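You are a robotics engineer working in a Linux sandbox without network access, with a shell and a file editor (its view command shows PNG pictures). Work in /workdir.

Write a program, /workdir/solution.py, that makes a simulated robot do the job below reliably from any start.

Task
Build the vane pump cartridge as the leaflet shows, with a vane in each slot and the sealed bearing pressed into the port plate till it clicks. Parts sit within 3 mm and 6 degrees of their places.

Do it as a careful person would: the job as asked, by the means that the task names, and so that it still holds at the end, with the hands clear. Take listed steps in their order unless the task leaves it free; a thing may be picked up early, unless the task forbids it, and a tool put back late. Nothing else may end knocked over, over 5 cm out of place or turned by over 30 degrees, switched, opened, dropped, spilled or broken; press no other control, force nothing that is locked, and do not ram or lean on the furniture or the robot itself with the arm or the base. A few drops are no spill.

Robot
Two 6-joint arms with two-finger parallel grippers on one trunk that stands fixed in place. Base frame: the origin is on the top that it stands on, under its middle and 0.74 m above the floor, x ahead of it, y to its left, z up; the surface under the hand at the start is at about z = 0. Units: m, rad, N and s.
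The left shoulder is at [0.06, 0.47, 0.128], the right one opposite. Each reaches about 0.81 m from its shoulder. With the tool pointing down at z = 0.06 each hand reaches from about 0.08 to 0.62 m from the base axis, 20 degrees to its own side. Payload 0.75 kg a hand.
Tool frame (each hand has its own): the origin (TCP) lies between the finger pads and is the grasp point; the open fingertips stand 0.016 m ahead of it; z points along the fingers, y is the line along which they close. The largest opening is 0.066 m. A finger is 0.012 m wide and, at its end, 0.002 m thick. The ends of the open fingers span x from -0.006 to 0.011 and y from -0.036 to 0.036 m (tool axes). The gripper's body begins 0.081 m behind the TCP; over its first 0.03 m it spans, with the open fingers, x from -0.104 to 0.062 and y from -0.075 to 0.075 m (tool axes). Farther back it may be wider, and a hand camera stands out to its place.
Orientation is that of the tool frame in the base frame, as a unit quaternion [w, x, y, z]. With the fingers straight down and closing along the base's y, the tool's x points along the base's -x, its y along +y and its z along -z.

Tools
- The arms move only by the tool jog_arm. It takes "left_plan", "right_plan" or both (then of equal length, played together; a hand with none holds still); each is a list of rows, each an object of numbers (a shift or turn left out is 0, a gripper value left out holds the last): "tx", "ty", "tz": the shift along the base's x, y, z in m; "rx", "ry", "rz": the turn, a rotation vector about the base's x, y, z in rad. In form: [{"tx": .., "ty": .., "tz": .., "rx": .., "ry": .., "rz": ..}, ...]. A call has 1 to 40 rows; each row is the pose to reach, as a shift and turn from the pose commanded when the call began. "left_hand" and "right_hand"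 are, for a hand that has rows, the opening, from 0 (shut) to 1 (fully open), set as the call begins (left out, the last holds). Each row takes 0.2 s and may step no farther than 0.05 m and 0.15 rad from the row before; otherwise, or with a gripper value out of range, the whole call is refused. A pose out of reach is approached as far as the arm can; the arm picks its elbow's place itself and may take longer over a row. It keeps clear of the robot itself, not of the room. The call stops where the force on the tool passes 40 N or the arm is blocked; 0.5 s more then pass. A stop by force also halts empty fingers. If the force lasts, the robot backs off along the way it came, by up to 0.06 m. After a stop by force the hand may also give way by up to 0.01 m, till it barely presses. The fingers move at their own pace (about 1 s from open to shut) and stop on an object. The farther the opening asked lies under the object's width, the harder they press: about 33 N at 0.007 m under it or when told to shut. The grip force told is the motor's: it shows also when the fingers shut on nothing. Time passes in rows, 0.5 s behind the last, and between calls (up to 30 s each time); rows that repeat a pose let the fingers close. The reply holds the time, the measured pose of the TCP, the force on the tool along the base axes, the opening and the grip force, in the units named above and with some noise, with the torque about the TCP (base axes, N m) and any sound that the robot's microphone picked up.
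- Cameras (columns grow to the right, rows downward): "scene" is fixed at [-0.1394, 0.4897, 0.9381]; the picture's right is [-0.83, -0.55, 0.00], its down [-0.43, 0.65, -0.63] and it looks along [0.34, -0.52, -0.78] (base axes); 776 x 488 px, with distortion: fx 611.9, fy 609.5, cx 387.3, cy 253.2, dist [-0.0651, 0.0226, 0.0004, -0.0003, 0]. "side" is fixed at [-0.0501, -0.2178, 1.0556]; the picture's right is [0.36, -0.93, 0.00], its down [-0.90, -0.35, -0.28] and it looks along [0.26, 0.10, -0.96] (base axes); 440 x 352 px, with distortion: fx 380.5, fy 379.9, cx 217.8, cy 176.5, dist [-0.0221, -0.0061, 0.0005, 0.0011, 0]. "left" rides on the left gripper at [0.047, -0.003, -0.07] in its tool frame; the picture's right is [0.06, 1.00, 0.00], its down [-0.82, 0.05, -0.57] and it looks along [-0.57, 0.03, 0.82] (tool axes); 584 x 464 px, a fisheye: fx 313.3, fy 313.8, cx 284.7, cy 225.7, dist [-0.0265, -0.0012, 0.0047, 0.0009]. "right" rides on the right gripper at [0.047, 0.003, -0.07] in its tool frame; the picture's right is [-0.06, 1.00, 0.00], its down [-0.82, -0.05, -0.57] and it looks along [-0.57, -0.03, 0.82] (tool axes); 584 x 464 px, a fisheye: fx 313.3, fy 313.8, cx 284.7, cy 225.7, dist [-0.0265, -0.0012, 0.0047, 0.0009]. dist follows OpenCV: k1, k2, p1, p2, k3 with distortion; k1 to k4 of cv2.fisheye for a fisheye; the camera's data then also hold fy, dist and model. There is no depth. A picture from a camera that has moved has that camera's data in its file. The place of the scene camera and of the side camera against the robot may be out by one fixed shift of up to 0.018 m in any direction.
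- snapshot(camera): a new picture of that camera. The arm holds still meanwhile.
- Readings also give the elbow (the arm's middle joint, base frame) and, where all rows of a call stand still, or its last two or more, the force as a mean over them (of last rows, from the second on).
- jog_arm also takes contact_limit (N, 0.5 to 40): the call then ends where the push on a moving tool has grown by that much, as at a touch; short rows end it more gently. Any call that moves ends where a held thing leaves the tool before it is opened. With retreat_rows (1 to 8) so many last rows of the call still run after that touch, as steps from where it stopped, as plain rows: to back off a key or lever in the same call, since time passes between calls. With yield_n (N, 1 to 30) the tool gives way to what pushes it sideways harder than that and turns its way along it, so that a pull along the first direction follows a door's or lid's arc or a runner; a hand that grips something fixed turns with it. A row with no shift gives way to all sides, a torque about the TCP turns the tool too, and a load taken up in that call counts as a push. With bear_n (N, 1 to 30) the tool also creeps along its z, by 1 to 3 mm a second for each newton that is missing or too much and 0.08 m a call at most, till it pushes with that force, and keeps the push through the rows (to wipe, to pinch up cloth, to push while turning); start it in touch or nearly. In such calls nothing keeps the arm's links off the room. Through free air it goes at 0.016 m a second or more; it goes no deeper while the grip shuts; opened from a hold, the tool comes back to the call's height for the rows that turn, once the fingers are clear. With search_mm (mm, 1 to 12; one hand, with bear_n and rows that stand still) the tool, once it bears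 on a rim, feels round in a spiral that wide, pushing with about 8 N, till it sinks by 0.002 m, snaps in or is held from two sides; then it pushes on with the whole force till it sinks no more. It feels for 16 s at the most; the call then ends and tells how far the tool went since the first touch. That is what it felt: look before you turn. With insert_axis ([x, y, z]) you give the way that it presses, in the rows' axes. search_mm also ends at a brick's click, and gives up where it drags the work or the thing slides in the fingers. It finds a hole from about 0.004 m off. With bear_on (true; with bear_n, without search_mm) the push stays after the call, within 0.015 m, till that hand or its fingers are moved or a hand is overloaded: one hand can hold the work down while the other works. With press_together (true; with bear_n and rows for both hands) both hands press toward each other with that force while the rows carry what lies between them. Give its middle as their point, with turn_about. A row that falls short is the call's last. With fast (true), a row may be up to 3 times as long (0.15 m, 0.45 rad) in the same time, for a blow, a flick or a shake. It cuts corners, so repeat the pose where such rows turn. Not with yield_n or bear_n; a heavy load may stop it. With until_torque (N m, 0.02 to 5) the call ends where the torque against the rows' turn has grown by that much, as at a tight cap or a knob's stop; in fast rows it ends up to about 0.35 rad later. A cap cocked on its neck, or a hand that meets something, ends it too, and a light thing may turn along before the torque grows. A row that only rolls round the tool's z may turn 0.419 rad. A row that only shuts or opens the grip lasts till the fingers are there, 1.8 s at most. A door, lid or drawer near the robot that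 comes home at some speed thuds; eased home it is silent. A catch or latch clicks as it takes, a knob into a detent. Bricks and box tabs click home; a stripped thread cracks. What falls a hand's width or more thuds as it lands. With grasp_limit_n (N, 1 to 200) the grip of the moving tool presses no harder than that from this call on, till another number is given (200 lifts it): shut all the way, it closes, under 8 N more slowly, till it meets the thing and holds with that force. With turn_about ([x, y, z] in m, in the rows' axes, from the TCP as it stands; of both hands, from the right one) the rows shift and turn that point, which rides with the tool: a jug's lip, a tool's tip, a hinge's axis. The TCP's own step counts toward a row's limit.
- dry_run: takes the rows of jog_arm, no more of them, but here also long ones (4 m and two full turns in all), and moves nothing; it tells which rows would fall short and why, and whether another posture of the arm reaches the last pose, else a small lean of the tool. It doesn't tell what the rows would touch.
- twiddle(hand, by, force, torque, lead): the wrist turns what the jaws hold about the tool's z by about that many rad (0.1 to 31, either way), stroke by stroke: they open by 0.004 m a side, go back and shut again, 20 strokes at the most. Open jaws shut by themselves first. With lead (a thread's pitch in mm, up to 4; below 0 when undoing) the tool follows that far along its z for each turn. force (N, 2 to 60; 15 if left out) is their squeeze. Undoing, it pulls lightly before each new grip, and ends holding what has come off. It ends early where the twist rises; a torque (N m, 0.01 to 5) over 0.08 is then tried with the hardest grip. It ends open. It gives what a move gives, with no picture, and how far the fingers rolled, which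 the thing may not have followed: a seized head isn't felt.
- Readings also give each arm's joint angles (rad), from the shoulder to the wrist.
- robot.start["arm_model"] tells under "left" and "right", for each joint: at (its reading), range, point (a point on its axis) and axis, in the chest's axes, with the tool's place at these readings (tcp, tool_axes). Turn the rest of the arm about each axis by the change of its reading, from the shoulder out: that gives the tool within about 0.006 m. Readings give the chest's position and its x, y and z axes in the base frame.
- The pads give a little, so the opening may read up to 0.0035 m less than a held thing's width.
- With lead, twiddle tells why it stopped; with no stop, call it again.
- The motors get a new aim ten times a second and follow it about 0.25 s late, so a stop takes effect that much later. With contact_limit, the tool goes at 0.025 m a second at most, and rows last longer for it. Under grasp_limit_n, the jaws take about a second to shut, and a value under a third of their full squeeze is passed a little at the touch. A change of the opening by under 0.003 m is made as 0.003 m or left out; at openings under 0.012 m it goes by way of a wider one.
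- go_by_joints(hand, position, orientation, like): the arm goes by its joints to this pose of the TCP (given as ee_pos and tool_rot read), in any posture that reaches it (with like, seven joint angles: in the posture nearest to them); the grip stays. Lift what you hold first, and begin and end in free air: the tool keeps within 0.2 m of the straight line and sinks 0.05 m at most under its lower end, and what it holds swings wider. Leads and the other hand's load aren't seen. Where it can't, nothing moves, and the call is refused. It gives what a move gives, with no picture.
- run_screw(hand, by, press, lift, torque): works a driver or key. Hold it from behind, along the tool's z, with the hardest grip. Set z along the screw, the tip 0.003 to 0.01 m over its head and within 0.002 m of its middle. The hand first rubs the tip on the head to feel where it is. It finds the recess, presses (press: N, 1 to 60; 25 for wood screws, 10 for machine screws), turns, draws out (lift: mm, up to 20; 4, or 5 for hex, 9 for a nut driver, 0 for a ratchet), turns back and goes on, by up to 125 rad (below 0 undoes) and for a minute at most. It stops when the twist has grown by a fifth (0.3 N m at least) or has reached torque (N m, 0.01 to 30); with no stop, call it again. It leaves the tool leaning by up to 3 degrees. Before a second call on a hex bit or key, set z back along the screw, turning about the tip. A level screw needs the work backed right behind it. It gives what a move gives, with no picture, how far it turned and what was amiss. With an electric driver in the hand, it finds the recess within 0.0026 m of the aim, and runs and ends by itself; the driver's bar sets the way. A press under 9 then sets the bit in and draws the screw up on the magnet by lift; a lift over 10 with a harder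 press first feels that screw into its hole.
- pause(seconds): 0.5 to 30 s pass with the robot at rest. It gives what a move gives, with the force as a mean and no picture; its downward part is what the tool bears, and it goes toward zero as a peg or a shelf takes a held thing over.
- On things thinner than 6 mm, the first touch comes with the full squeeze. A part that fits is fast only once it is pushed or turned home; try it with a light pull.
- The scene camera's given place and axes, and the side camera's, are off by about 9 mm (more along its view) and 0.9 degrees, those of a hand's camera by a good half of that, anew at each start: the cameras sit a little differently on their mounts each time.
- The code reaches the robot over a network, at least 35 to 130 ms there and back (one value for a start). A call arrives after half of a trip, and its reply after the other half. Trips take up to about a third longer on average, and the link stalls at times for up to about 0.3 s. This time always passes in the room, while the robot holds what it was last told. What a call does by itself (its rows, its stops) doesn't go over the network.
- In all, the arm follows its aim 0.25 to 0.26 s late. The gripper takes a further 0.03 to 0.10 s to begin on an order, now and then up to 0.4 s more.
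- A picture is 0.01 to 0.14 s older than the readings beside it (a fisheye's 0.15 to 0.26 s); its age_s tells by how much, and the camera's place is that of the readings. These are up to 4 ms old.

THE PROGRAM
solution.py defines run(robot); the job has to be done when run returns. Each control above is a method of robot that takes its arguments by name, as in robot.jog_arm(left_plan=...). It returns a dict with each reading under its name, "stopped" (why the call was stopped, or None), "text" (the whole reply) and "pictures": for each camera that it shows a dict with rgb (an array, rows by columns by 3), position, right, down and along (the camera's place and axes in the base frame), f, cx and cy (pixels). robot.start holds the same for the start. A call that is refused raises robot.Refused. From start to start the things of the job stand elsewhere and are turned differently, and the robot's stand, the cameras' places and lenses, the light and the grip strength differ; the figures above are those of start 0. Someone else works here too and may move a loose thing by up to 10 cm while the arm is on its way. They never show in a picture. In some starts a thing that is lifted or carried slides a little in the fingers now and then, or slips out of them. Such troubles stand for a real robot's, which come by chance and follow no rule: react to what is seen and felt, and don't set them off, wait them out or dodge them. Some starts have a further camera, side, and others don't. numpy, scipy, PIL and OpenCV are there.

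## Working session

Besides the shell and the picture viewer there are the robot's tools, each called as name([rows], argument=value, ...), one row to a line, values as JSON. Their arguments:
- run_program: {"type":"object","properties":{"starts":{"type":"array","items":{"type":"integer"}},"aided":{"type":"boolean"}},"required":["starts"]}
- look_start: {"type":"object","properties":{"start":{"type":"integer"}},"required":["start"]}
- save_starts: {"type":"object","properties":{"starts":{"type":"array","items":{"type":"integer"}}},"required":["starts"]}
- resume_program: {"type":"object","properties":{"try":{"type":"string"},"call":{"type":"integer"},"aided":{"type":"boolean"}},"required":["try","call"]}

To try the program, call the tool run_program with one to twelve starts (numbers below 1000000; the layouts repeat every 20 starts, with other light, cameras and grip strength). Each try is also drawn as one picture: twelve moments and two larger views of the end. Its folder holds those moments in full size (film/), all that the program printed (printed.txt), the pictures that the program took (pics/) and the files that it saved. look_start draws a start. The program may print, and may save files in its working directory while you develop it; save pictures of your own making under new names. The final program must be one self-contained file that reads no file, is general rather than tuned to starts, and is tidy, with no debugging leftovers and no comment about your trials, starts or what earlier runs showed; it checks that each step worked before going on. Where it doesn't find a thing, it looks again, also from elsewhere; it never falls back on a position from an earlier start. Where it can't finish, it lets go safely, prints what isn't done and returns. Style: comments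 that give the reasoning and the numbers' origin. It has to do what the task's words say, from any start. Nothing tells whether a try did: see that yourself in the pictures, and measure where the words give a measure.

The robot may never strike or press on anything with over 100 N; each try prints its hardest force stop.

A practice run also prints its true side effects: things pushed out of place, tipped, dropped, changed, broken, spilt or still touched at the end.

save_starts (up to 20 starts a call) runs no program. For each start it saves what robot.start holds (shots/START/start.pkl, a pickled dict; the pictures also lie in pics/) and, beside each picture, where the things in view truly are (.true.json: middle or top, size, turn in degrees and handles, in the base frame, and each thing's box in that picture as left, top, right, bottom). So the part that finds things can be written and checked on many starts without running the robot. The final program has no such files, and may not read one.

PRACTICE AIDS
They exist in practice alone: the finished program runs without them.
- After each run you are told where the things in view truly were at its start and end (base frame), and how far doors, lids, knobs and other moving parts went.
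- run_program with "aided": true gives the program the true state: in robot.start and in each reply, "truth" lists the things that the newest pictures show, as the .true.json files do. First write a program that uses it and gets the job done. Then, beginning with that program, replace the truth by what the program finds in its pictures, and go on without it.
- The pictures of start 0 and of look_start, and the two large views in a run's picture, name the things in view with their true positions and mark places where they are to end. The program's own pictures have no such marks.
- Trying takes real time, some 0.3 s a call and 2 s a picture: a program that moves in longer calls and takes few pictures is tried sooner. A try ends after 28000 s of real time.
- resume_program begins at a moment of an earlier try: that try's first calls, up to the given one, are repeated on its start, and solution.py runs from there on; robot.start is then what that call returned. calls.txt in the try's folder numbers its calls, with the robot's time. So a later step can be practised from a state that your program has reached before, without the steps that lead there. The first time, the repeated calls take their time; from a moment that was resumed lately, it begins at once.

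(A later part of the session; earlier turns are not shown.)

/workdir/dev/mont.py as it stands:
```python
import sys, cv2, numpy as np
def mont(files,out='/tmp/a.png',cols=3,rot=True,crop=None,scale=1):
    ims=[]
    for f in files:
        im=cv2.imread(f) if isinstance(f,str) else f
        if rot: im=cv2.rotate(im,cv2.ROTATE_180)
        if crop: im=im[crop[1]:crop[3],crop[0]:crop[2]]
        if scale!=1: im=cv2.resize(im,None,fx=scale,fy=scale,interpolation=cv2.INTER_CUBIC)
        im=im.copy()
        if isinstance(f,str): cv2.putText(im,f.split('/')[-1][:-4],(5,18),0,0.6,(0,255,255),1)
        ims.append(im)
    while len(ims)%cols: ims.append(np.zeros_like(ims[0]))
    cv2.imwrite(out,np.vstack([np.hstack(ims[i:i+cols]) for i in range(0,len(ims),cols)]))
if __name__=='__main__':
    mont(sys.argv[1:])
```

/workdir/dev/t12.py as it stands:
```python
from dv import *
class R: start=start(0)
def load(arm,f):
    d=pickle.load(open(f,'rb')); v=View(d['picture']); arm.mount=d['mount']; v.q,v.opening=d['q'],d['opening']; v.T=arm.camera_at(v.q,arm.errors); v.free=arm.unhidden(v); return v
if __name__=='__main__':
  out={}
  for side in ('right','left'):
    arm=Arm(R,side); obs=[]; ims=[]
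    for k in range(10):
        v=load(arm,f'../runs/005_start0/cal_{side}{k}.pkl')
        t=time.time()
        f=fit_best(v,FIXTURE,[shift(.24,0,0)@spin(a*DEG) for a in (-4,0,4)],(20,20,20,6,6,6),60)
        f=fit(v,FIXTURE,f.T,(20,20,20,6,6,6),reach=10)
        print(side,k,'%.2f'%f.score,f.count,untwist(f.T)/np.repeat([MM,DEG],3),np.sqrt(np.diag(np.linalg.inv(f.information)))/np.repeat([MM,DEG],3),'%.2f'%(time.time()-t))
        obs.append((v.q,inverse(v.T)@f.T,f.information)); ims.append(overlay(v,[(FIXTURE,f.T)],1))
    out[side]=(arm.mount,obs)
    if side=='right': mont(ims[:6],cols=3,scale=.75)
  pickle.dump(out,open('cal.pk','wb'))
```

```bash
cd /workdir/dev; cat p1_geom.py p2_vision.py
```

```text
"""Builds the vane pump cartridge: cam ring, rotor, six vanes, port plate, bearing.

The fits have a few tenths of a millimetre of play, while the arms' readings are off by
millimetres and degrees.  So everything is measured with the hand cameras, by fitting
edge models of the parts to the pictures, and each part is steered relative to its seat.
"""
import cv2
import numpy as np
from scipy.optimize import least_squares
from scipy.spatial.transform import Rotation

MM = 1e-3
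DEG = np.pi / 180
UP = np.array([0.0, 0.0, 1.0])


# --------------------------------------------------------------------------------------
# Rigid motions, as 4 x 4 matrices in metres
# --------------------------------------------------------------------------------------

def pose(turn=None, place=None):
    T = np.eye(4)
    if turn is not None:
        T[:3, :3] = turn
    if place is not None:
        T[:3, 3] = place
    return T


def inverse(T):
    return pose(T[:3, :3].T, -T[:3, :3].T @ T[:3, 3])


def apply(T, points):
    return np.asarray(points) @ T[:3, :3].T + T[:3, 3]


def rot(vector):
    return cv2.Rodrigues(np.array(vector, float))[0]


def rotvec(T):
    return Rotation.from_matrix(T[:3, :3]).as_rotvec()


def shift(x=0.0, y=0.0, z=0.0):
    return pose(None, [x, y, z])


def spin(angle):
    return pose(rot([0, 0, angle]))


def pitch(angle):
    return pose(rot([0, angle, 0]))


def twist(x):
    """The pose with shift x[:3] and rotation vector x[3:]."""
    return pose(rot(x[3:6]), x[:3])


def untwist(T):
    return np.r_[T[:3, 3], rotvec(T)]


def yaw_of(T):
    return np.arctan2(T[1, 0], T[0, 0])


def tilt_of(T):
    return np.arccos(np.clip(T[2, 2], -1, 1))


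def wrap(angle, period=2 * np.pi):
    return (angle + period / 2) % period - period / 2


def norm(v):
    return float(np.linalg.norm(v))


def squared_up(matrix):
    """The rotation nearest to a matrix of rounded figures."""
    u, _, vt = np.linalg.svd(matrix)
    return u @ vt


def blend(A, B, t):
    """The pose a fraction t of the way from A to B."""
    return pose(rot(t * rotvec(B @ inverse(A))) @ A[:3, :3], A[:3, 3] + t * (B[:3, 3] - A[:3, 3]))


# --------------------------------------------------------------------------------------
# Edge models.  Sizes are in mm, as measured from close pictures of the parts from many
# sides.  A part's frame has its origin in the middle of its underside, z up.
# --------------------------------------------------------------------------------------

def arc(radius, z, n, at=(0, 0), span=(0, 360), radius_y=None):
    """n points and their tangents along a level circle or ellipse."""
    ry = radius if radius_y is None else radius_y
    a = (span[0] + (span[1] - span[0]) * (np.arange(n) + 0.5) / n) * DEG
    tangent = np.c_[-radius * np.sin(a), ry * np.cos(a), np.zeros(n)]
    return np.c_[at[0] + radius * np.cos(a), at[1] + ry * np.sin(a), np.full(n, z),
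                 tangent / np.linalg.norm(tangent, axis=1)[:, None]]


def line(a, b, n):
    a, b = np.array(a, float), np.array(b, float)
    t = (np.arange(n)[:, None] + 0.5) / n
    return np.c_[a + t * (b - a), np.tile((b - a) / norm(b - a), (n, 1))]


def rectangle(a, b, z, na, nb, corner=0.0):
    return np.vstack([line((corner - a, s * b, z), (a - corner, s * b, z), na) for s in (1, -1)]
                     + [line((s * a, corner - b, z), (s * a, b - corner, z), nb) for s in (1, -1)])


def repeated(edges, times):
    """The edges, repeated evenly round the z axis."""
    turns = [rot([0, 0, 2 * np.pi * k / times]) for k in range(times)]
    return np.vstack([np.c_[edges[:, :3] @ R.T, edges[:, 3:] @ R.T] for R in turns])


def ports(z):
    """The two kidney-shaped oil ports that both brass plates have."""
    ends = [line((22.3 * np.cos(a), 22.3 * np.sin(a), z), (28.9 * np.cos(a), 28.9 * np.sin(a), z), 3)
            for a in (-65.8 * DEG, -34.1 * DEG)]
    return repeated(np.vstack([arc(r, z, 6, span=(-65.8, -34.1)) for r in (22.3, 28.9)] + ends), 2)


def in_cylinder(P, radius, z0, z1, x=0.0):
    return ((P[..., 0] - x) ** 2 + P[..., 1] ** 2 < radius ** 2) & (P[..., 2] > z0) & (P[..., 2] < z1)


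def in_box(P, a, b, z0, z1):
    return (abs(P[..., 0]) < a) & (abs(P[..., 1]) < b) & (P[..., 2] > z0) & (P[..., 2] < z1)


class Model:
    """What can be seen of a thing.

    top: level edges seen from anywhere above, for searching.  more: further edges.
    posts: upright cylinders (radius, z0, z1, x, points), whose outline depends on the view.
    solid: tells which points are inside; a little undersize, so that no edge hides itself.
    period: the turn about z after which the thing looks the same (0: any).
    """

    def __init__(self, top, more=(), posts=(), solid=None, period=0.0):
        self.top = np.vstack(top)
        self.edges = np.vstack([self.top, *more])
        self.posts, self.solid, self.period = posts, solid, period
        self.middle = (self.edges[:, :3].min(0) + self.edges[:, :3].max(0)) / 2 * MM

    def outline(self, eye):
        parts = [self.edges]
        for radius, z0, z1, x, n in self.posts:
            towards = np.arctan2(eye[1], eye[0] - x)
            aside = np.arccos(radius / max(np.hypot(eye[1], eye[0] - x), radius))
            for a in (towards - aside, towards + aside):
                foot = (x + radius * np.cos(a), radius * np.sin(a))
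                parts.append(line((*foot, z0), (*foot, z1), n))
        return np.vstack(parts)


DECK = 48.0          # the face of the fixture's brass plate, over the bench
PIN_X, PIN_TOP = 35.5, 85.0
RING_H = 24.0
STUB, ROTOR_FACE, SHAFT_TOP = 12.0, 36.0, 72.0
PLATE_H, BOSS_TOP, SEAT_FLOOR = 6.0, 19.0, 14.0
BEARING_H = 10.0
VANE_L, VANE_T, VANE_H = 14.0, 4.7, 24.0
SLOT_R = 20.3        # the middle of a vane that stands at the inner end of its slot
RACK_FLOOR, RACK_PITCH = 4.0, 32.0


def fixture_solid(P):
    return (in_cylinder(P, 41.6, 0, DECK - 0.6) | in_cylinder(P, 43.6, 0, 37) | in_cylinder(P, 50.1, 0, 23.5)
            | in_box(P, 69.5, 69.5, 0, 11.7) | in_cylinder(abs(P), 2.7, 0, PIN_TOP - 2, PIN_X)
            | in_cylinder(abs(P) - [58.7, 58.7, 0], 6, 0, 19))


def ring_solid(P):
    return in_cylinder(P, 41.5, 0.3, RING_H - 0.4) & ((P[..., 0] / 29.4) ** 2 + (P[..., 1] / 33.2) ** 2 > 1)


def rotor_solid(P):
    return in_cylinder(P, 26.3, STUB + 0.3, ROTOR_FACE - 0.3) | in_cylinder(P, 5.6, 0.5, SHAFT_TOP - 1)


def plate_solid(P):
    return (in_cylinder(P, 41.6, 0.3, PLATE_H - 0.3)
            | in_cylinder(P, 17.3, 1, BOSS_TOP - 0.4) & ~in_cylinder(P, 15.4, SEAT_FLOOR - 0.4, BOSS_TOP + 1))


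FIXTURE = Model(
    top=[arc(42, DECK - 0.3, 110), arc(6.4, DECK - 1, 16), ports(DECK), rectangle(69.9, 69.9, 12.05, 36, 36, 3),
         repeated(arc(8.45, 12.45, 12, at=(58.75, 58.75)), 4)],
    more=[arc(50.6, 23.9, 70), arc(42, 40.15, 60), rectangle(70, 70, 0.9, 30, 30, 3)],
    posts=[(3, DECK + 1, PIN_TOP - 3, s * PIN_X, 14) for s in (1, -1)],
    solid=fixture_solid, period=np.pi)
RING = Model(
    top=[arc(42, RING_H, 110), arc(29.05, RING_H, 90, radius_y=32.8), repeated(arc(3.55, RING_H, 14, at=(PIN_X, 0)), 2)],
    posts=[(42, 2, RING_H - 2, 0, 8)], solid=ring_solid, period=np.pi)
ROTOR = Model(
    top=[repeated(np.vstack([arc(27, ROTOR_FACE, 10, span=(8, 52)), line((12.5, -2, ROTOR_FACE), (12.5, 2, ROTOR_FACE), 2)]
                            + [line((13.5, y, ROTOR_FACE), (25.8, y, ROTOR_FACE), 7) for y in (3.05, -3.05)]), 6)],
    more=[repeated(np.vstack([arc(27, STUB + 1, 6, span=(8, 52))]
                             + [line((26.8, y, STUB + 2), (26.8, y, ROTOR_FACE - 1), 6) for y in (2.65, -2.65)]), 6)],
    posts=[(27, STUB + 2, ROTOR_FACE - 1, 0, 8), (5.9, ROTOR_FACE + 1, SHAFT_TOP - 2, 0, 18)],
    solid=rotor_solid, period=np.pi / 3)
PLATE = Model(
    top=[arc(42, PLATE_H, 110), repeated(arc(3.35, PLATE_H, 14, at=(PIN_X - 0.3, 0)), 2), ports(PLATE_H),
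         arc(18, BOSS_TOP - 0.7, 44), arc(15.2, BOSS_TOP, 30), arc(6.6, SEAT_FLOOR - 0.3, 16)],
    more=[arc(42, 0.7, 70)], solid=plate_solid, period=np.pi)
BEARING = Model(
    top=[arc(14, BEARING_H - 1, 36), arc(11.9, BEARING_H, 44), arc(8.5, BEARING_H, 36), arc(6.15, BEARING_H, 24)],
    more=[arc(14, 0.3, 30)], posts=[(14, 1, BEARING_H - 1, 0, 5)],
    solid=lambda P: in_cylinder(P, 13.6, 0.3, BEARING_H - 1.1) | in_cylinder(P, 12, 0.3, BEARING_H - 0.3))
RACK = Model(
    top=[rectangle(99.7, 19.9, 12, 80, 16)], more=[rectangle(99.7, 19.9, 0, 40, 8)],
    solid=lambda P: in_box(P, 99.3, 19.5, 0.3, 11.7), period=np.pi)


def finger_model(width):
    """The outlines of the two fingers in the tool's frame, at that opening (mm)."""
    edges = []
    for s in (1, -1):
        h = 1.023 * width / 2           # touching the deck shows the readings to be that much small
        edges += [line((-3.0, s * (h + 0.15), 14), (-24.9, s * (h + 6.26), -46.4), 40),
                  line((8.2, s * (h + 3.25), 14), (14.15, s * (h + 16.14), -15.7), 30),
                  line((-1, s * (h - 0.12), 16), (6, s * (h - 0.12), 16), 8)]
    return Model(top=edges)


# --------------------------------------------------------------------------------------
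# Pictures, and fitting the models to them
# --------------------------------------------------------------------------------------

class View:
    """A picture with its lens and its colour gradients.

    T is the camera's pose in the base frame; free marks the pixels that no finger covers.
    """

    def __init__(self, picture):
        self.rgb = picture["rgb"]
        self.h, self.w = self.rgb.shape[:2]
        self.f = np.array([picture["f"], picture.get("fy", picture["f"])])
        self.c = np.array([picture["cx"], picture["cy"]])
        self.k = np.r_[picture.get("dist", ()), np.zeros(5)]
        self.fisheye = picture.get("model") == "fisheye"
        self.T = pose(squared_up(np.c_[picture["right"], picture["down"], picture["along"]]), picture["position"])
        self.free = np.ones((self.h, self.w), bool)
        # Steel and bench are about equally bright, so two colour differences join the brightness.
        r, g, b = np.moveaxis(self.rgb.astype(np.float32), 2, 0)
        self.channels = cv2.GaussianBlur(np.dstack([(r + g + b) / 3, 1.2 * (g - r), 0.8 * (b - (r + g) / 2)]), (0, 0), 0.8)
        self.gx, self.gy = gradients(self.channels)
        self._field = None

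    def project(self, P):
        """Pixels of points given in the camera's frame."""
        k = self.k
        if self.fisheye:
            r = np.hypot(P[..., 0], P[..., 1]) + 1e-12
            t = np.arctan2(r, P[..., 2])
            bent = t * (1 + t ** 2 * (k[0] + t ** 2 * (k[1] + t ** 2 * (k[2] + t ** 2 * k[3]))))
            return P[..., :2] * (bent / r)[..., None] * self.f + self.c
        xy = P[..., :2] / np.maximum(P[..., 2:], 1e-3)
        r2 = np.minimum((xy ** 2).sum(-1, keepdims=True), 2.0)
        return xy * (1 + r2 * (k[0] + r2 * k[1])) * self.f + self.c

    def ray(self, uv):
        """The direction of a pixel; the lens's few per cent of distortion do not matter here."""
        xy = (np.asarray(uv) - self.c) / self.f
        d = norm(xy) + 1e-12
        t = d if self.fisheye else np.arctan(d)
        return np.r_[xy / d * np.sin(t), np.cos(t)]

    def sees(self, uv):
        i = np.round(uv).astype(int)
        inside = (i[..., 0] > 4) & (i[..., 0] < self.w - 5) & (i[..., 1] > 4) & (i[..., 1] < self.h - 5)
        return inside & self.free[i[..., 1].clip(0, self.h - 1), i[..., 0].clip(0, self.w - 1)]

    def colours(self, T, points):
        """The colours at those of a thing's points (mm) that are in view."""
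        uv = self.project(apply(inverse(self.T) @ T, np.asarray(points)[:, :3] * MM))
        i = np.round(uv[self.sees(uv)]).astype(int)
        return self.rgb[i[:, 1], i[:, 0]].astype(float)

    def field(self):
        if self._field is None:
            self._field = cv2.GaussianBlur(edge_field(self.gx, self.gy, self.free), (0, 0), 1.5)
        return self._field

    def nearest_edges(self, uv, normal, reach):
        """Along each normal, the best edge within reach (px): its offset and a weight up to 1."""
        steps = np.arange(-reach - 1, reach + 1.01, 0.5)
        at = (uv[:, None] + steps[None, :, None] * normal[:, None]).astype(np.float32)
        gx, gy = (cv2.remap(g, at[..., 0], at[..., 1], cv2.INTER_CUBIC) for g in (self.gx, self.gy))
        nx, ny = normal[:, 0, None, None], normal[:, 1, None, None]
        across = np.linalg.norm(gx * nx + gy * ny, axis=2)
        strength = np.maximum(across - np.linalg.norm(gy * nx - gx * ny, axis=2), 0)
        strength[:, 1:-1] *= (across[:, 1:-1] >= across[:, :-2]) & (across[:, 1:-1] > across[:, 2:])
        strength[:, [0, -1]] = 0
        # Grain gives gradients of 1 to 2 grey levels a pixel, a part's edge 4 and more.
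        j = (strength / (strength + 4) * np.exp(-(steps / reach) ** 2)).argmax(1).clip(1, len(steps) - 2)
        i = np.arange(len(uv))
        before, peak, after = across[i, j - 1], across[i, j], across[i, j + 1]
        between = np.clip(0.5 * (before - after) / np.minimum(before - 2 * peak + after, -1e-6), -1, 1)
        return steps[j] + 0.5 * between, strength[i, j] ** 2 / (strength[i, j] ** 2 + 9)


def gradients(image):
    return cv2.Scharr(image, cv2.CV_32F, 1, 0) / 32, cv2.Scharr(image, cv2.CV_32F, 0, 1) / 32


def edge_field(gx, gy, valid):
    """Cosine and sine of twice the edge's direction, fading out for faint edges."""
    xx, yy, xy = (gx * gx).sum(2), (gy * gy).sum(2), (gx * gy).sum(2)
    return np.dstack([xx - yy, 2 * xy]) * (valid / (xx + yy + 12)).astype(np.float32)[..., None]


def visible_edges(view, model, T, others=()):
    """The model's edge points (m) that the view shows, with their pixels and normals there.

    others: (model, pose) of further things that may stand in the way.
    """
    seen = inverse(view.T) @ T
    eye = inverse(seen)[:3, 3] / MM
    edges = model.outline(eye)
    uv = view.project(apply(seen, edges[:, :3] * MM))
    keep = view.sees(uv)
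    edges, uv = edges[keep], uv[keep]
    sight = eye - edges[:, :3]
    sight /= np.linalg.norm(sight, axis=1)[:, None]
    trail = edges[:, None, :3] + sight[:, None] * np.arange(1.5, 90, 2.0)[None, :, None]
    keep = np.ones(len(edges), bool)
    for other, where in [(model, T), *others]:
        if other.solid:
            keep &= ~other.solid(apply(inverse(where) @ T, trail * MM) / MM).any(1)
    edges, uv = edges[keep], uv[keep]
    along = view.project(apply(seen, (edges[:, :3] + 0.1 * edges[:, 3:]) * MM)) - uv
    along /= np.linalg.norm(along, axis=1)[:, None] + 1e-12
    return edges[:, :3] * MM, uv, np.c_[along[:, 1], -along[:, 0]]


class Fit:
    """A measured pose T.  score: the share of the visible edge points that lie on an edge
    of the picture; count: their number; information: the inverse covariance of the pose."""

    def __init__(self, T, score=0.0, count=0, information=None):
        self.T, self.score, self.count, self.information = T, score, count, information


def fit(view, model, T, spread, others=(), reach=6, prior=None):
    """Moves the model from T till its edges lie on the picture's.

    spread: how far (3 shifts in mm, 3 turns in degrees; the model's axes) it may lie from
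    prior, or else from T.  The search narrows from reach pixels to 1.5.
    """
    prior = T if prior is None else prior
    pull = np.diag(1 / (np.asarray(spread) * np.repeat([MM, DEG], 3)) ** 2)
    to_camera = inverse(view.T)
    for r in [r for r in (14, 10, 8, 6, 4, 3, 2) if r <= reach] + [1.5, 1.5]:
        P, uv, normal = visible_edges(view, model, T, others)
        if len(P) < 12:
            return Fit(T)
        offset, weight = view.nearest_edges(uv, normal, r)
        target = (uv * normal).sum(1) + offset
        for _ in range(3):
            nudged = np.array([apply(to_camera @ T @ N, P) for N in NUDGES])
            errors = (view.project(nudged) * normal).sum(2) - target
            error, slope = errors[0], (errors[1:] - errors[0]).T / 1e-5
            w = weight / (1 + (error / (0.35 * r)) ** 2)
            # Neighbouring points err alike, so each counts as good to a pixel only, or worse
            # while the search is still wide.
            information = slope.T @ (slope * w[:, None]) / (r / 1.5)
            drift = untwist(inverse(prior) @ T)
            T = T @ twist(-np.linalg.solve(information + pull, slope.T @ (w * error) / (r / 1.5) + pull @ drift))
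    return Fit(T, float((weight * (abs(error) < 1.2)).mean()), len(P), information)


NUDGES = [np.eye(4)] + [twist(1e-5 * e) for e in np.eye(6)]


def slide(view, model, T, reach, others=()):
    """Slides the model's outline over the picture by up to reach pixels, to where it fits best."""
    _, uv, normal = visible_edges(view, model, T, others)
    if len(uv) < 12:
        return Fit(T)
    low = np.floor(uv.min(0)).astype(int)
    cell = np.round(uv).astype(int) - low
    stencil = np.zeros((cell[:, 1].max() + 1, cell[:, 0].max() + 1, 2), np.float32)
    np.add.at(stencil, (cell[:, 1], cell[:, 0]), np.c_[normal[:, 0] ** 2 - normal[:, 1] ** 2, 2 * normal.prod(1)])
    field = cv2.copyMakeBorder(view.field(), reach, reach, reach, reach, cv2.BORDER_CONSTANT)
    window = field[low[1]:low[1] + stencil.shape[0] + 2 * reach, low[0]:low[0] + stencil.shape[1] + 2 * reach]
    _, best, _, at = cv2.minMaxLoc(cv2.matchTemplate(window, stencil, cv2.TM_CCORR))
    middle = uv.mean(0)
    swing = pose(rot(np.cross(view.ray(middle), view.ray(middle + at - reach))))
    moved = apply(view.T @ swing @ inverse(view.T) @ T, model.middle) - apply(T, model.middle)
    return Fit(pose(None, moved) @ T, best / len(uv), len(uv))


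def fit_best(view, model, guesses, spread, reach, others=(), keep=3):
    """Slides each guess into place, fits the most promising ones and returns the best fit."""
    slid = sorted(((slide(view, model, T, reach, others), T) for T in guesses), key=lambda s: -s[0].score)
    fits = [fit(view, model, s.T, spread, others, prior=T) for s, T in slid[:keep]]
    return max(fits, key=lambda f: f.score)


def turned(T, period, step):
    """T at turns about its z, step degrees apart, over one period."""
    return [T @ spin(a) for a in np.arange(0, max(period, 1e-6) - 1e-9, step * DEG)]


class Plan:
    """A picture redrawn as a plan of the bench at any height, to search for things on."""
    CELL = 1.5 * MM

    def __init__(self, view, low=(-0.1, -0.56), high=(0.62, 0.6)):
        self.view, self.low = view, np.array(low)
        self.x, self.y = np.meshgrid(*(np.arange(a, b, self.CELL, dtype=np.float32) for a, b in zip(low, high)))
        self.levels = {}

    def level(self, z):
        if z not in self.levels:
            view = self.view
            P = apply(inverse(view.T), np.dstack([self.x, self.y, np.full_like(self.x, z * MM)]))
            uv = view.project(P).astype(np.float32)
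            valid = cv2.erode((view.sees(uv) & (P[..., 2] > 0)).astype(np.uint8), np.ones((3, 3), np.uint8))
            image = cv2.GaussianBlur(cv2.remap(view.channels, uv[..., 0], uv[..., 1], cv2.INTER_LINEAR), (0, 0), 0.6)
            self.levels[z] = cv2.GaussianBlur(edge_field(*gradients(image), valid), (0, 0), 0.9)
        return self.levels[z]

    def search(self, model, count, step=None):
        """The count likeliest poses of the model standing upright on the bench.

        With a step (degrees) each turn is tried by itself; else only what all turns share.
        """
        half = int(np.hypot(*abs(model.top[:, :2]).max(0)) * MM / self.CELL) + 2
        heights = np.round(model.top[:, 2] / 4) * 4
        best = np.full(self.x.shape, -1.0, np.float32)
        best_yaw = np.zeros_like(best)
        for yaw in np.arange(0, model.period, step * DEG) if step else [0.0]:
            score = np.zeros_like(best)
            for height in np.unique(heights):
                edges = model.top[heights == height]
                edges = np.c_[edges[:, :3] @ rot(yaw * UP).T, edges[:, 3:] @ rot(yaw * UP).T] if step else repeated(edges, 17)
                cell = np.round(edges[:, :2] * MM / self.CELL).astype(int) + half
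                stencil = np.zeros((2 * half + 1, 2 * half + 1, 2), np.float32)
                np.add.at(stencil, (cell[:, 1], cell[:, 0]),
                          np.c_[edges[:, 4] ** 2 - edges[:, 3] ** 2, -2 * edges[:, 3] * edges[:, 4]])
                field = cv2.copyMakeBorder(self.level(round(edges[:, 2].mean())), *[half] * 4, cv2.BORDER_CONSTANT)
                score += cv2.matchTemplate(field, stencil, cv2.TM_CCORR)
            best_yaw[score > best] = yaw
            best = np.maximum(best, score)
        found = []
        for _ in range(count):
            i, j = np.unravel_index(best.argmax(), best.shape)
            found.append(shift(self.x[i, j], self.y[i, j]) @ spin(best_yaw[i, j]))
            cv2.circle(best, (int(j), int(i)), 16, -1.0, -1)
        return found
```

```bash
cd /workdir/dev; cat p3_arm.py e8.py dv.py t13.py
```

```text
# --------------------------------------------------------------------------------------
# The arms
# --------------------------------------------------------------------------------------

# Link sizes and joint ranges as robot.start["arm_model"] gives them.
UPPER_ARM, ELBOW_OFFSET, FOREARM, HAND = 0.3, 0.05955, 0.3, 0.1998
FULL_REACH = np.hypot(UPPER_ARM, ELBOW_OFFSET) + FOREARM
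JOINT_LOW = np.array([-3.054, -1.815, 0.035, -3.054, -1.833, -3.054])
JOINT_HIGH = np.array([3.054, 1.222, 3.107, 3.054, 2.199, 3.054])
MAX_OPENING = 66.0
TIP = np.array([2.6, 0, 16]) * MM                 # the middle of the fingers' ends, in the tool's frame
DOWN = pose(np.diag([-1.0, 1.0, -1.0]))           # fingers down, the camera looking along +x


def turn_y(a):
    c, s = np.cos(a), np.sin(a)
    return np.array([[c, 0, s], [0, 1, 0], [-s, 0, c]])


def turn_z(a):
    c, s = np.cos(a), np.sin(a)
    return np.array([[c, -s, 0], [s, c, 0], [0, 0, 1]])


class Arm:
    """One arm with its gripper and camera.  Poses are true ones, as far as calibrated."""

    def __init__(self, robot, side):
        self.robot, self.side = robot, side
        self.sense = 1 if side == "right" else -1          # the left arm's upright axes are mirrored
        self.shoulder = np.array([0.06, -0.47 * self.sense, 0.128])
        self.reply = robot.start
        self.aim = self.read_pose()                        # the pose last commanded
        self.errors = np.zeros(16)                         # see joint_errors and tool_at
        self.mount = inverse(self.aim) @ View(robot.start["pictures"][side]).T
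        self.lead = np.zeros(6)                            # command minus reading when coming down, a joint

    # ---- kinematics

    def links(self, q):
        """Joint places, joint axes and the tool's pose at joint angles q."""
        base = turn_z(self.sense * q[0])
        fore = base @ turn_y(q[1] + q[2])
        rolled = fore @ turn_z(self.sense * q[3])
        hand = rolled @ turn_y(q[4])
        elbow = self.shoulder + base @ turn_y(q[1]) @ [ELBOW_OFFSET, 0, UPPER_ARM]
        wrist = elbow + FOREARM * fore[:, 2]
        axes = [self.sense * UP, base[:, 1], base[:, 1], self.sense * fore[:, 2], rolled[:, 1], self.sense * hand[:, 2]]
        return (np.array([self.shoulder, self.shoulder, elbow, wrist, wrist, wrist]), np.array(axes),
                pose(hand @ turn_z(self.sense * q[5]), wrist + HAND * hand[:, 2]))

    def forward(self, q):
        return self.links(q)[2]

    def stretch(self, T):
        return norm(T[:3, 3] - HAND * T[:3, 2] - self.shoulder)

    def backward(self, T):
        """The joint angles for a tool pose, elbow up; out of reach, those that come nearest."""
        wrist = T[:3, 3] - HAND * T[:3, 2] - self.shoulder
        upper, d = FULL_REACH - FOREARM, min(norm(wrist), FULL_REACH - 0.002)
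        bend = np.arccos((d * d - upper ** 2 - FOREARM ** 2) / (2 * upper * FOREARM))
        kink = np.arctan2(ELBOW_OFFSET, UPPER_ARM)
        lift = (np.arctan2(np.hypot(*wrist[:2]), wrist[2]) - kink
                - np.arctan2(FOREARM * np.sin(bend), upper + FOREARM * np.cos(bend)))
        swing = np.arctan2(wrist[1], wrist[0])
        R = (turn_z(swing) @ turn_y(lift + bend + kink)).T @ T[:3, :3]
        return np.array([self.sense * swing, lift, bend + kink, self.sense * np.arctan2(R[1, 2], R[0, 2]),
                         np.arccos(np.clip(R[2, 2], -1, 1)), self.sense * np.arctan2(R[2, 1], -R[2, 0])])

    def joint_errors(self, q, errors):
        """True minus read joint angles: an offset each, and four joints' give under the arm's
        weight (guessed at 0.8 kg a link; the fitted factors make up for the guess)."""
        places, axes, tool = self.links(q)
        middles = [(places[1] + places[2]) / 2, (places[2] + places[3]) / 2, (places[3] + tool[:3, 3]) / 2]
        give = np.zeros(6)
        for j, first in ((1, 0), (2, 1), (3, 2), (4, 2)):
            lever = sum(middles[first:]) - (3 - first) * places[j]
            give[j] = errors[5 + j] * 0.8 * 9.81 * (lever[0] * axes[j, 1] - lever[1] * axes[j, 0])
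        return errors[:6] + give

    def tool_at(self, q, errors=None):
        errors = self.errors if errors is None else errors
        return self.forward(q + self.joint_errors(q, errors)) @ twist(errors[10:])

    def joints_for(self, T):
        """The readings at which the tool is truly at T."""
        q = self.backward(T @ inverse(twist(self.errors[10:])))
        return q - self.joint_errors(q - self.joint_errors(q, self.errors), self.errors)

    def reaches(self, T):
        """Whether T is in reach, with room for corrections and away from a straight wrist."""
        if self.stretch(T) > FULL_REACH - 0.008:
            return False
        q = self.joints_for(T)
        return bool(np.all(q > JOINT_LOW + 0.1) and np.all(q < JOINT_HIGH - 0.1) and q[4] > 0.35 and q[2] > 0.5)

    def pulled_in(self, T):
        """T, or if it is out of reach the nearest pose at its height that is not."""
        wrist = T[:3, 3] - HAND * T[:3, 2] - self.shoulder
        keep = np.sqrt((FULL_REACH - 0.014) ** 2 - wrist[2] ** 2) / norm(wrist[:2])
        return shift(*(min(keep - 1, 0) * wrist[:2])) @ T

    # ---- readings

    def read_pose(self):
        w, x, y, z = self.reply[self.side + "_tool_rot"]
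        return pose(Rotation.from_quat([x, y, z, w]).as_matrix(), self.reply[self.side + "_ee_pos"])

    @property
    def q(self):
        return self.backward(self.read_pose())

    @property
    def tool(self):
        return self.tool_at(self.q)

    @property
    def opening(self):
        return self.reply[self.side + "_grip_width"] / MM

    # ---- moving

    def take_command(self):
        """Commands the present pose outright, as rows only count from the last command."""
        self.aim = self.read_pose()
        self.reply = self.robot.go_by_joints(
            hand=self.side, position=self.reply[self.side + "_ee_pos"],
            orientation=self.reply[self.side + "_tool_rot"], like=self.reply[self.side + "_joint angles"])

    def call(self, aims, **options):
        """One jog_arm through the given commanded poses; False if it ended early."""
        rows = [dict(zip(("tx", "ty", "tz", "rx", "ry", "rz"),
                         map(float, np.r_[T[:3, 3] - self.aim[:3, 3], rotvec(T @ inverse(self.aim))]))) for T in aims]
        self.reply = self.robot.jog_arm(**{self.side + "_plan": rows}, **options)
        self.aim = aims[-1]
        if self.reply["stopped"]:
            self.aim = self.read_pose()
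            return False
        if any("out of reach" in key for key in self.reply):
            self.take_command()
            return False
        return True

    def follow(self, path, hold=0, **options):
        """Goes through the joint readings in path, one a row."""
        aims = self.within_row_limits([self.forward(q + self.lead) for q in path])
        aims += aims[-1:] * hold
        # A row's turn is counted from the call's start and has to stay under half a turn.
        while aims:
            turns = np.cumsum([norm(rotvec(b @ inverse(a))) for a, b in zip([self.aim] + aims, aims)])
            n = min(40, int((turns < 2.9).sum()))
            if not self.call(aims[:n], **options):
                return False
            aims = aims[n:]
        return True

    def within_row_limits(self, aims):
        rows = [self.aim]
        for T in aims:
            a = rows[-1]
            n = int(max(norm(T[:3, 3] - a[:3, 3]) / 0.048, norm(rotvec(T @ inverse(a))) / 0.145)) + 1
            rows += [blend(a, T, (k + 1) / n) for k in range(n)]
        return rows[1:]

    def line_to(self, a, b, step):
        """Joint readings along a straight line, starting and ending gently.  The last joint
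        turns evenly from a's reading to b's, so that it never runs into its stop."""
        qa, qb = self.joints_for(a), self.joints_for(b)
        lean = np.cross(a[:3, 2], b[:3, 2])
        lean *= np.arctan2(norm(lean), a[:3, 2] @ b[:3, 2]) / (norm(lean) + 1e-12)
        n = int(1.5 * max(norm(b[:3, 3] - a[:3, 3]) / step, abs(qb - qa).max() / min(0.16, 6 * step))) + 1
        path = []
        for t in np.arange(1, n + 1) / n:
            t = t * t * (3 - 2 * t)
            q = self.joints_for(pose(rot(t * lean) @ a[:3, :3], a[:3, 3] + t * (b[:3, 3] - a[:3, 3])))
            path.append(np.r_[q[:5], qa[5] + t * (qb[5] - qa[5])])
        return path

    def move(self, *goals, step=0.04, hold=1, **options):
        """Goes through the goals in straight lines, at up to step metres a row."""
        poses = [self.tool, *goals]
        return self.follow([q for a, b in zip(poses, poses[1:]) for q in self.line_to(a, b, step)], hold, **options)

    def grip(self, opening, rows=5, **options):
        """Sets the opening (mm), the arm holding still."""
        self.call([self.aim] * rows, **{self.side + "_hand": float(np.clip(opening / MAX_OPENING, 0, 1))}, **options)

    # ---- looking

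    def look(self):
        """A picture from the hand's camera, with the fingers masked."""
        view = View(self.robot.snapshot(camera=self.side)["pictures"][self.side])
        view.q, view.opening = self.q, self.opening
        view.arm, view.T = self, self.tool @ self.mount
        view.free = self.unhidden(view)
        return view

    def unhidden(self, view):
        """False on the fingers, and outside the lens's circle."""
        hidden = np.zeros((view.h, view.w), np.uint8)
        for s in (1, -1):
            corners = (np.array(FINGER) + [0, 1.023 * view.opening / 2, 0]) * [1, s, 1] * MM
            for hull in (corners[:8], corners[4:]):
                between = np.concatenate([hull[:, None] * t + hull[None] * (1 - t) for t in (0.2, 0.5, 1)]).reshape(-1, 3)
                uv = view.project(apply(inverse(self.mount), between))
                cv2.fillConvexPoly(hidden, cv2.convexHull(np.round(uv).astype(np.int32)), 1)
        v, u = np.ogrid[:view.h, :view.w]
        hidden[np.hypot(u - view.c[0], v - view.c[1]) > 322] = 1
        return cv2.dilate(hidden, cv2.getStructuringElement(cv2.MORPH_ELLIPSE, (7, 7))) == 0

    def find_mount(self):
        """Measures where the camera sits from the open fingers' outlines.  The given place is
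        off by up to about 12 mm, the given direction by half a degree."""
        view = View(self.robot.snapshot(camera=self.side)["pictures"][self.side])
        view.T = self.mount
        fingers = finger_model(self.opening)
        guesses = [pose(None, d * MM * self.mount[:3, 2]) for d in range(-16, 17, 4)]
        found = fit_best(view, fingers, guesses, (6, 6, 6, 0.3, 0.3, 0.3), 45)
        if found.score > 0.6:
            self.mount = inverse(found.T) @ self.mount
        return found.score > 0.6


# A finger's corners (mm; x, y from its inner face at the tip, z): at the tip, at the foot of
# the knuckle, and at its root.
FINGER = [(-2.4, 0, 16), (7.7, 0, 16), (7.7, 2.2, 16), (-2.4, 2.2, 16),
          (-14, 3, -17), (14.3, 3, -17), (14.3, 16.7, -17), (-14, 16.7, -17),
          (22, 3, -30), (24, 29, -26), (-34, 8, -70), (15, 4, -70), (15, 30, -70), (-34, 30, -70)]


import pickle, time
np.set_printoptions(suppress=True,precision=2,linewidth=170)
def keep(robot,arm,name):
    r=robot.snapshot(camera=arm.side); p=r['pictures'][arm.side]
    pickle.dump(dict(picture=p,side=arm.side,q=arm.q,opening=arm.opening,mount=arm.mount),open(name+'.pkl','wb'))
    return View(p)
def eye_pose(arm,target,yaw,down,dist):
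    R=spin(yaw)@pitch(-(down-21)*DEG)@DOWN
    ray=R[:3,:3]@np.array([-np.sin(21*DEG),0,np.cos(21*DEG)])
    return pose(R[:3,:3],np.array(target)-dist*ray-R[:3,:3]@arm.mount[:3,3])
def run(robot):
    best=None
    for cam in ('scene','side'):
        if cam in robot.start['pictures']:
            v=View(robot.start['pictures'][cam])
            for T in Plan(v,(0.1,-0.3),(0.5,0.35)).search(FIXTURE,3,5):
                f=fit_best(v,FIXTURE,[T,T@spin(np.pi/2)],(20,20,20,1,1,5),3)
                if best is None or f.score>best.score: best=f
    X=np.r_[best.T[:2,3],.04]; print(X,best.score)
    for side in ('right','left'):
        arm=Arm(robot,side); s=arm.sense; print(arm.find_mount(),arm.mount[:3,3]/MM); arm.take_command()
        for k,(x,y,yaw,lean) in enumerate([(.28,-.41,90,0),(.28,-.24,90,0),(.2,-.16,15,20),(.28,-.08,90,0)]):
            T=shift(x,y*s,.28)@spin(yaw*s*DEG)@pitch(-lean*DEG)@DOWN
            print(k,arm.reaches(T),arm.move(T,hold=2)); keep(robot,arm,f'sweep_{side}{k}')
        h=np.arctan2(*(X-arm.shoulder)[1::-1])
        for k,(dy,down,dist) in enumerate([(45,25,.23),(0,15,.21),(-45,25,.23),(0,50,.26)]):
            for more in range(0,45,5):
                T=eye_pose(arm,X,h+s*dy*DEG,down+more,dist+more*.002)
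                if arm.reaches(T) and T[2,3]>.135: break
            else: print('no view',k); continue
            print(k,more,T[:3,3],arm.move(T,hold=2)); keep(robot,arm,f'cal_{side}{k}')
        arm.move(shift(.3,-.47*s,.27)@DOWN)
import pickle, json, glob, time, os
for _f in ('p1_geom','p2_vision','p3_arm','p4_job'):
    _p=f'/workdir/dev/{_f}.py'
    if os.path.exists(_p): exec(compile(open(_p).read(),_p,'exec'))
from mont import mont
np.set_printoptions(suppress=True,precision=2,linewidth=170)
def start(i): return pickle.load(open(f'/workdir/shots/{i}/start.pkl','rb'))
def truth(i):
    th={}
    for f in glob.glob(f'/workdir/shots/{i}/pics/*.true.json'):
        for t in json.load(open(f))['things']: th[(t['name'],tuple(t['centre']))]=t
    return list(th.values())
def overlay(v,items,sc=2,half=None,others=()):
    im=cv2.resize(v.rgb[...,::-1],None,fx=sc,fy=sc,interpolation=cv2.INTER_CUBIC); U=[]
    for k,(m,T) in enumerate(items):
        P,uv,n=visible_edges(v,m,T,[o for o in list(items)+list(others) if o[1] is not T]); U.append(uv)
        for p in uv: cv2.circle(im,tuple(np.round((p+.5)*sc-.5).astype(int)),1,[(0,0,255),(255,0,255),(0,255,255),(255,255,0)][k%4],-1)
    if half:
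        uv=U[0] if len(U[0]) else np.array([[292,232]]); c=np.round((uv.min(0)+uv.max(0))/2*sc).astype(int); H=half*sc
        im=cv2.copyMakeBorder(im,H,H,H,H,cv2.BORDER_CONSTANT)[c[1]:c[1]+2*H,c[0]:c[0]+2*H]
    return im
FX={0:(.24,0),3:(.24,0),5:(.24,-.1),11:(.29,-.05),13:(.24,.05),15:(.24,.1),19:(.29,.1),9:(.29,.15),12:(.29,.15),16:(.29,.15),17:(.29,.15),18:(.29,.15)}
class R0: start=None
def load(f,arm=None):
    d=pickle.load(open(f,'rb'))
    if arm is None:
        if R0.start is None: R0.start=start(0)
        arm=Arm(R0,d['side'])
    v=View(d['picture']); arm.mount=d['mount']; v.q,v.opening=d['q'],d['opening']; v.T=arm.tool_at(v.q)@arm.mount; v.free=arm.unhidden(v); v.arm=arm; return v
def bundle(build,p0,views,poses,free,rounds=(3,2,1.5),others=None):
    """refine params 'free' of build(p) and per-view poses"""
    p=dict(p0); poses=list(poses)
    for r in rounds:
        m=build(p); data=[]
        for i,(v,T) in enumerate(zip(views,poses)):
            eye=inverse(inverse(v.T)@T)[:3,3]/MM; E=m.outline(eye)
            P,uv,n=visible_edges(v,m,T,others[i] if others else ())
            idx=np.array([np.argmin(((E[:,:3]*MM-x)**2).sum(1)) for x in P]); off,w=v.nearest_edges(uv,n,r)
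            data.append((v,inverse(v.T)@T,eye,idx,n,(uv*n).sum(1)+off,w))
        def res(x):
            q=dict(p); q.update({k:p[k]+x[i] for i,k in enumerate(free)}); mm=build(q); o=len(free)
            return np.concatenate([((v.project(apply(C@twist(x[o+6*i:o+6*i+6]*np.repeat([MM,DEG],3)),mm.outline(eye)[idx,:3]*MM))*n).sum(1)-t)*w for i,(v,C,eye,idx,n,t,w) in enumerate(data)]+[x[:o]*.1])
        s=least_squares(res,np.zeros(len(free)+6*len(views)),loss='cauchy',f_scale=.5,max_nfev=8)
        p.update({k:p[k]+s.x[i] for i,k in enumerate(free)}); o=len(free)
        poses=[T@twist(s.x[o+6*i:o+6*i+6]*np.repeat([MM,DEG],3)) for i,T in enumerate(poses)]
        print('cost %.1f'%s.cost,{k:round(float(p[k]),2) for k in free})
    return p,poses
from dv import *
from t12 import R,load
out=pickle.load(open('cal.pk','rb'))
arms={s:Arm(R,s) for s in out}
for s in arms: arms[s].mount=out[s][0]
U=np.repeat([MM,DEG],3)
def solve(sig,use):
    def res(x,show=False):
        F=shift(x[0],x[1])@spin(x[2]); r=[]
        for i,s in enumerate(arms):
            e=x[3+16*i:19+16*i]*sig
            for k,(q,C,inf) in enumerate(out[s][1]):
                d=untwist(inverse(F)@arms[s].camera_at(q,e)@C@shift(0,0,.05)@inverse(shift(0,0,.05)))
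                d=untwist(inverse(F@shift(0,0,.06))@arms[s].camera_at(q,e)@C@shift(0,0,.06))
                if show: print(s,k,k in use,d/U)
                if k in use: r.append(d/U/[.4,.4,.4,.2,.2,.2])
            r.append(x[3+16*i:19+16*i])
            if show: print('off',e[:6]/DEG,'flex',e[6:10]/DEG,'mount',e[10:]/U)
        return np.concatenate(r)
    x=least_squares(res,np.r_[.24,0,0,np.zeros(32)],x_scale=np.r_[.001,.001,.01,np.ones(32)]).x
    print(x[:3]/U[[0,1,3]],(res(x,True)**2).sum())
    for i,s in enumerate(arms): arms[s].errors=x[3+16*i:19+16*i]*sig
sig=np.r_[np.full(6,2*DEG),np.array([.3,.3,1,1])*DEG,np.full(3,3*MM),np.full(3,.5*DEG)]
import sys
solve(sig,eval(sys.argv[1]))
tr={t['name']:t for t in truth(0)}
for s,items in (('right',[(PLATE,'port plate',90),(BEARING,'sealed bearing',0),(RACK,'vane rack',0)]),('left',[(RING,'cam ring',90),(ROTOR,'slotted rotor',0)])):
    for k,(m,n,a) in enumerate(items):
        for j in range(2):
            v=load(arms[s],f'../runs/005_start0/part_{s}{k}{j}.pkl')
            T=shift(*tr[n]['centre'][:2])@spin((tr[n]['yaw']+a)*DEG)
            f=fit_best(v,m,[T],(10,10,10,3,3,5),30)
            print(s,n,'%.2f'%f.score,(f.T[:3,3]-T[:3,3])/MM,rotvec(f.T@inverse(T))/DEG)
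```

```bash
cd /workdir/runs; for s in 1 4 6; do echo == $s; cat 009_start$s/printed.txt | tail -20; cut -c1-260 009_start$s/calls.txt | tail -14; done; ls 009_start6 009_start6/*/ | head -60
```

```text
== 1
           ~~~~~~~~~~~^^^^^^^^^^^^^^^^^^^^^^^^^^^^^^^^^^^^^^^^^^^^^^^^^^^^^^^^^^^^^^^^^^^^^^^^^^^^^^^^^^^^^^^^^^
  File "solution.py", line 618, in follow
    if not self.call(aims[:n], **options):
           ~~~~~~~~~^^^^^^^^^^^^^^^^^^^^^
  File "solution.py", line 606, in call
    self.take_command()
    ~~~~~~~~~~~~~~~~~^^
  File "solution.py", line 592, in take_command
    self.reply = self.robot.go_by_joints(
                 ~~~~~~~~~~~~~~~~~~~~~~~^
        hand=self.side, position=self.reply[self.side + "_ee_pos"],
        ^^^^^^^^^^^^^^^^^^^^^^^^^^^^^^^^^^^^^^^^^^^^^^^^^^^^^^^^^^^
        orientation=self.reply[self.side + "_tool_rot"], like=self.reply[self.side + "_joint angles"])
        ^^^^^^^^^^^^^^^^^^^^^^^^^^^^^^^^^^^^^^^^^^^^^^^^^^^^^^^^^^^^^^^^^^^^^^^^^^^^^^^^^^^^^^^^^^^^^^
           ~~~~~~~~~~~~^^
Refused: it found no way there; nothing moved
5 10.5 s jog_arm
6 10.6 s snapshot
7 15.2 s jog_arm
8 15.2 s snapshot
9 17.6 s jog_arm
10 18.4 s go_by_joints
11 18.5 s snapshot
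12 19.3 s jog_arm
13 20.0 s go_by_joints
14 20.1 s snapshot
15 21.1 s jog_arm
16 21.8 s go_by_joints
17 21.9 s snapshot
18 23.5 s jog_arm
== 4
           ~~~~~~~~~~~^^^^^^^^^^^^^^^^^^^^^^^^^^^^^^^^^^^^^^^^^^^^^^^^^^^^^^^^^^^^^^^^^^^^^^^^^^^^^^^^^^^^^^^^^^
  File "solution.py", line 618, in follow
    if not self.call(aims[:n], **options):
           ~~~~~~~~~^^^^^^^^^^^^^^^^^^^^^
  File "solution.py", line 606, in call
    self.take_command()
    ~~~~~~~~~~~~~~~~~^^
  File "solution.py", line 592, in take_command
    self.reply = self.robot.go_by_joints(
                 ~~~~~~~~~~~~~~~~~~~~~~~^
        hand=self.side, position=self.reply[self.side + "_ee_pos"],
        ^^^^^^^^^^^^^^^^^^^^^^^^^^^^^^^^^^^^^^^^^^^^^^^^^^^^^^^^^^^
        orientation=self.reply[self.side + "_tool_rot"], like=self.reply[self.side + "_joint angles"])
        ^^^^^^^^^^^^^^^^^^^^^^^^^^^^^^^^^^^^^^^^^^^^^^^^^^^^^^^^^^^^^^^^^^^^^^^^^^^^^^^^^^^^^^^^^^^^^^
           ~~~~~~~~~~~~^^
Refused: it found no way there; nothing moved
1 2.0 s snapshot
2 3.0 s go_by_joints
3 7.8 s jog_arm
4 7.9 s snapshot
5 10.4 s jog_arm
6 10.6 s snapshot
7 15.2 s jog_arm
8 15.3 s snapshot
9 19.4 s jog_arm
10 19.5 s snapshot
11 20.8 s jog_arm
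== 6
[0.29 0.03 0.04] 0.8164901273310864
True [ 45.31   0.14 -72.77]
0 True True
1 True True
2 True True
3 True False
0 0 [ 0.31 -0.01  0.18] False
1 5 [0.28 0.   0.17] False
2 0 [0.25 0.01 0.18] False
3 0 [ 0.24 -0.08  0.17] True
True [ 45.24  -7.21 -73.92]
0 True True
1 True True
2 True True
3 True True
0 0 [0.31 0.07 0.18] True
1 0 [0.29 0.05 0.16] True
2 0 [0.25 0.05 0.18] True
3 0 [0.24 0.14 0.16] True
27 41.0 s snapshot
28 45.6 s jog_arm
29 45.7 s snapshot
30 49.7 s jog_arm
31 49.7 s snapshot
32 51.5 s jog_arm
33 51.6 s snapshot
34 54.4 s jog_arm
35 54.5 s snapshot
36 57.3 s jog_arm
37 57.4 s snapshot
38 60.6 s jog_arm
39 60.6 s snapshot
40 64.2 s jog_arm
009_start6:
cal_left0.pkl
cal_left1.pkl
cal_left2.pkl
cal_left3.pkl
cal_right0.pkl
cal_right1.pkl
cal_right2.pkl
cal_right3.pkl
calls.txt
film
film.png
pics
printed.txt
solution.py
sweep_left0.pkl
sweep_left1.pkl
sweep_left2.pkl
sweep_left3.pkl
sweep_right0.pkl
sweep_right1.pkl
sweep_right2.pkl
sweep_right3.pkl

009_start6/film/:
00_0s.png
01_8s.png
02_15s.png
03_20s.png
04_28s.png
05_33s.png
06_38s.png
07_46s.png
08_52s.png
09_57s.png
10_64s.png
11_64s.png

009_start6/pics/:
000_left.json
000_left.png
000_right.json
000_right.png
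000_scene.json
000_scene.png
000_side.json
000_side.png
001_right.json
001_right.png
005_right.json
005_right.png
007_right.json
007_right.png
010_right.json
010_right.png
013_right.json
013_right.png
017_right.json
017_right.png
019_right.json
```

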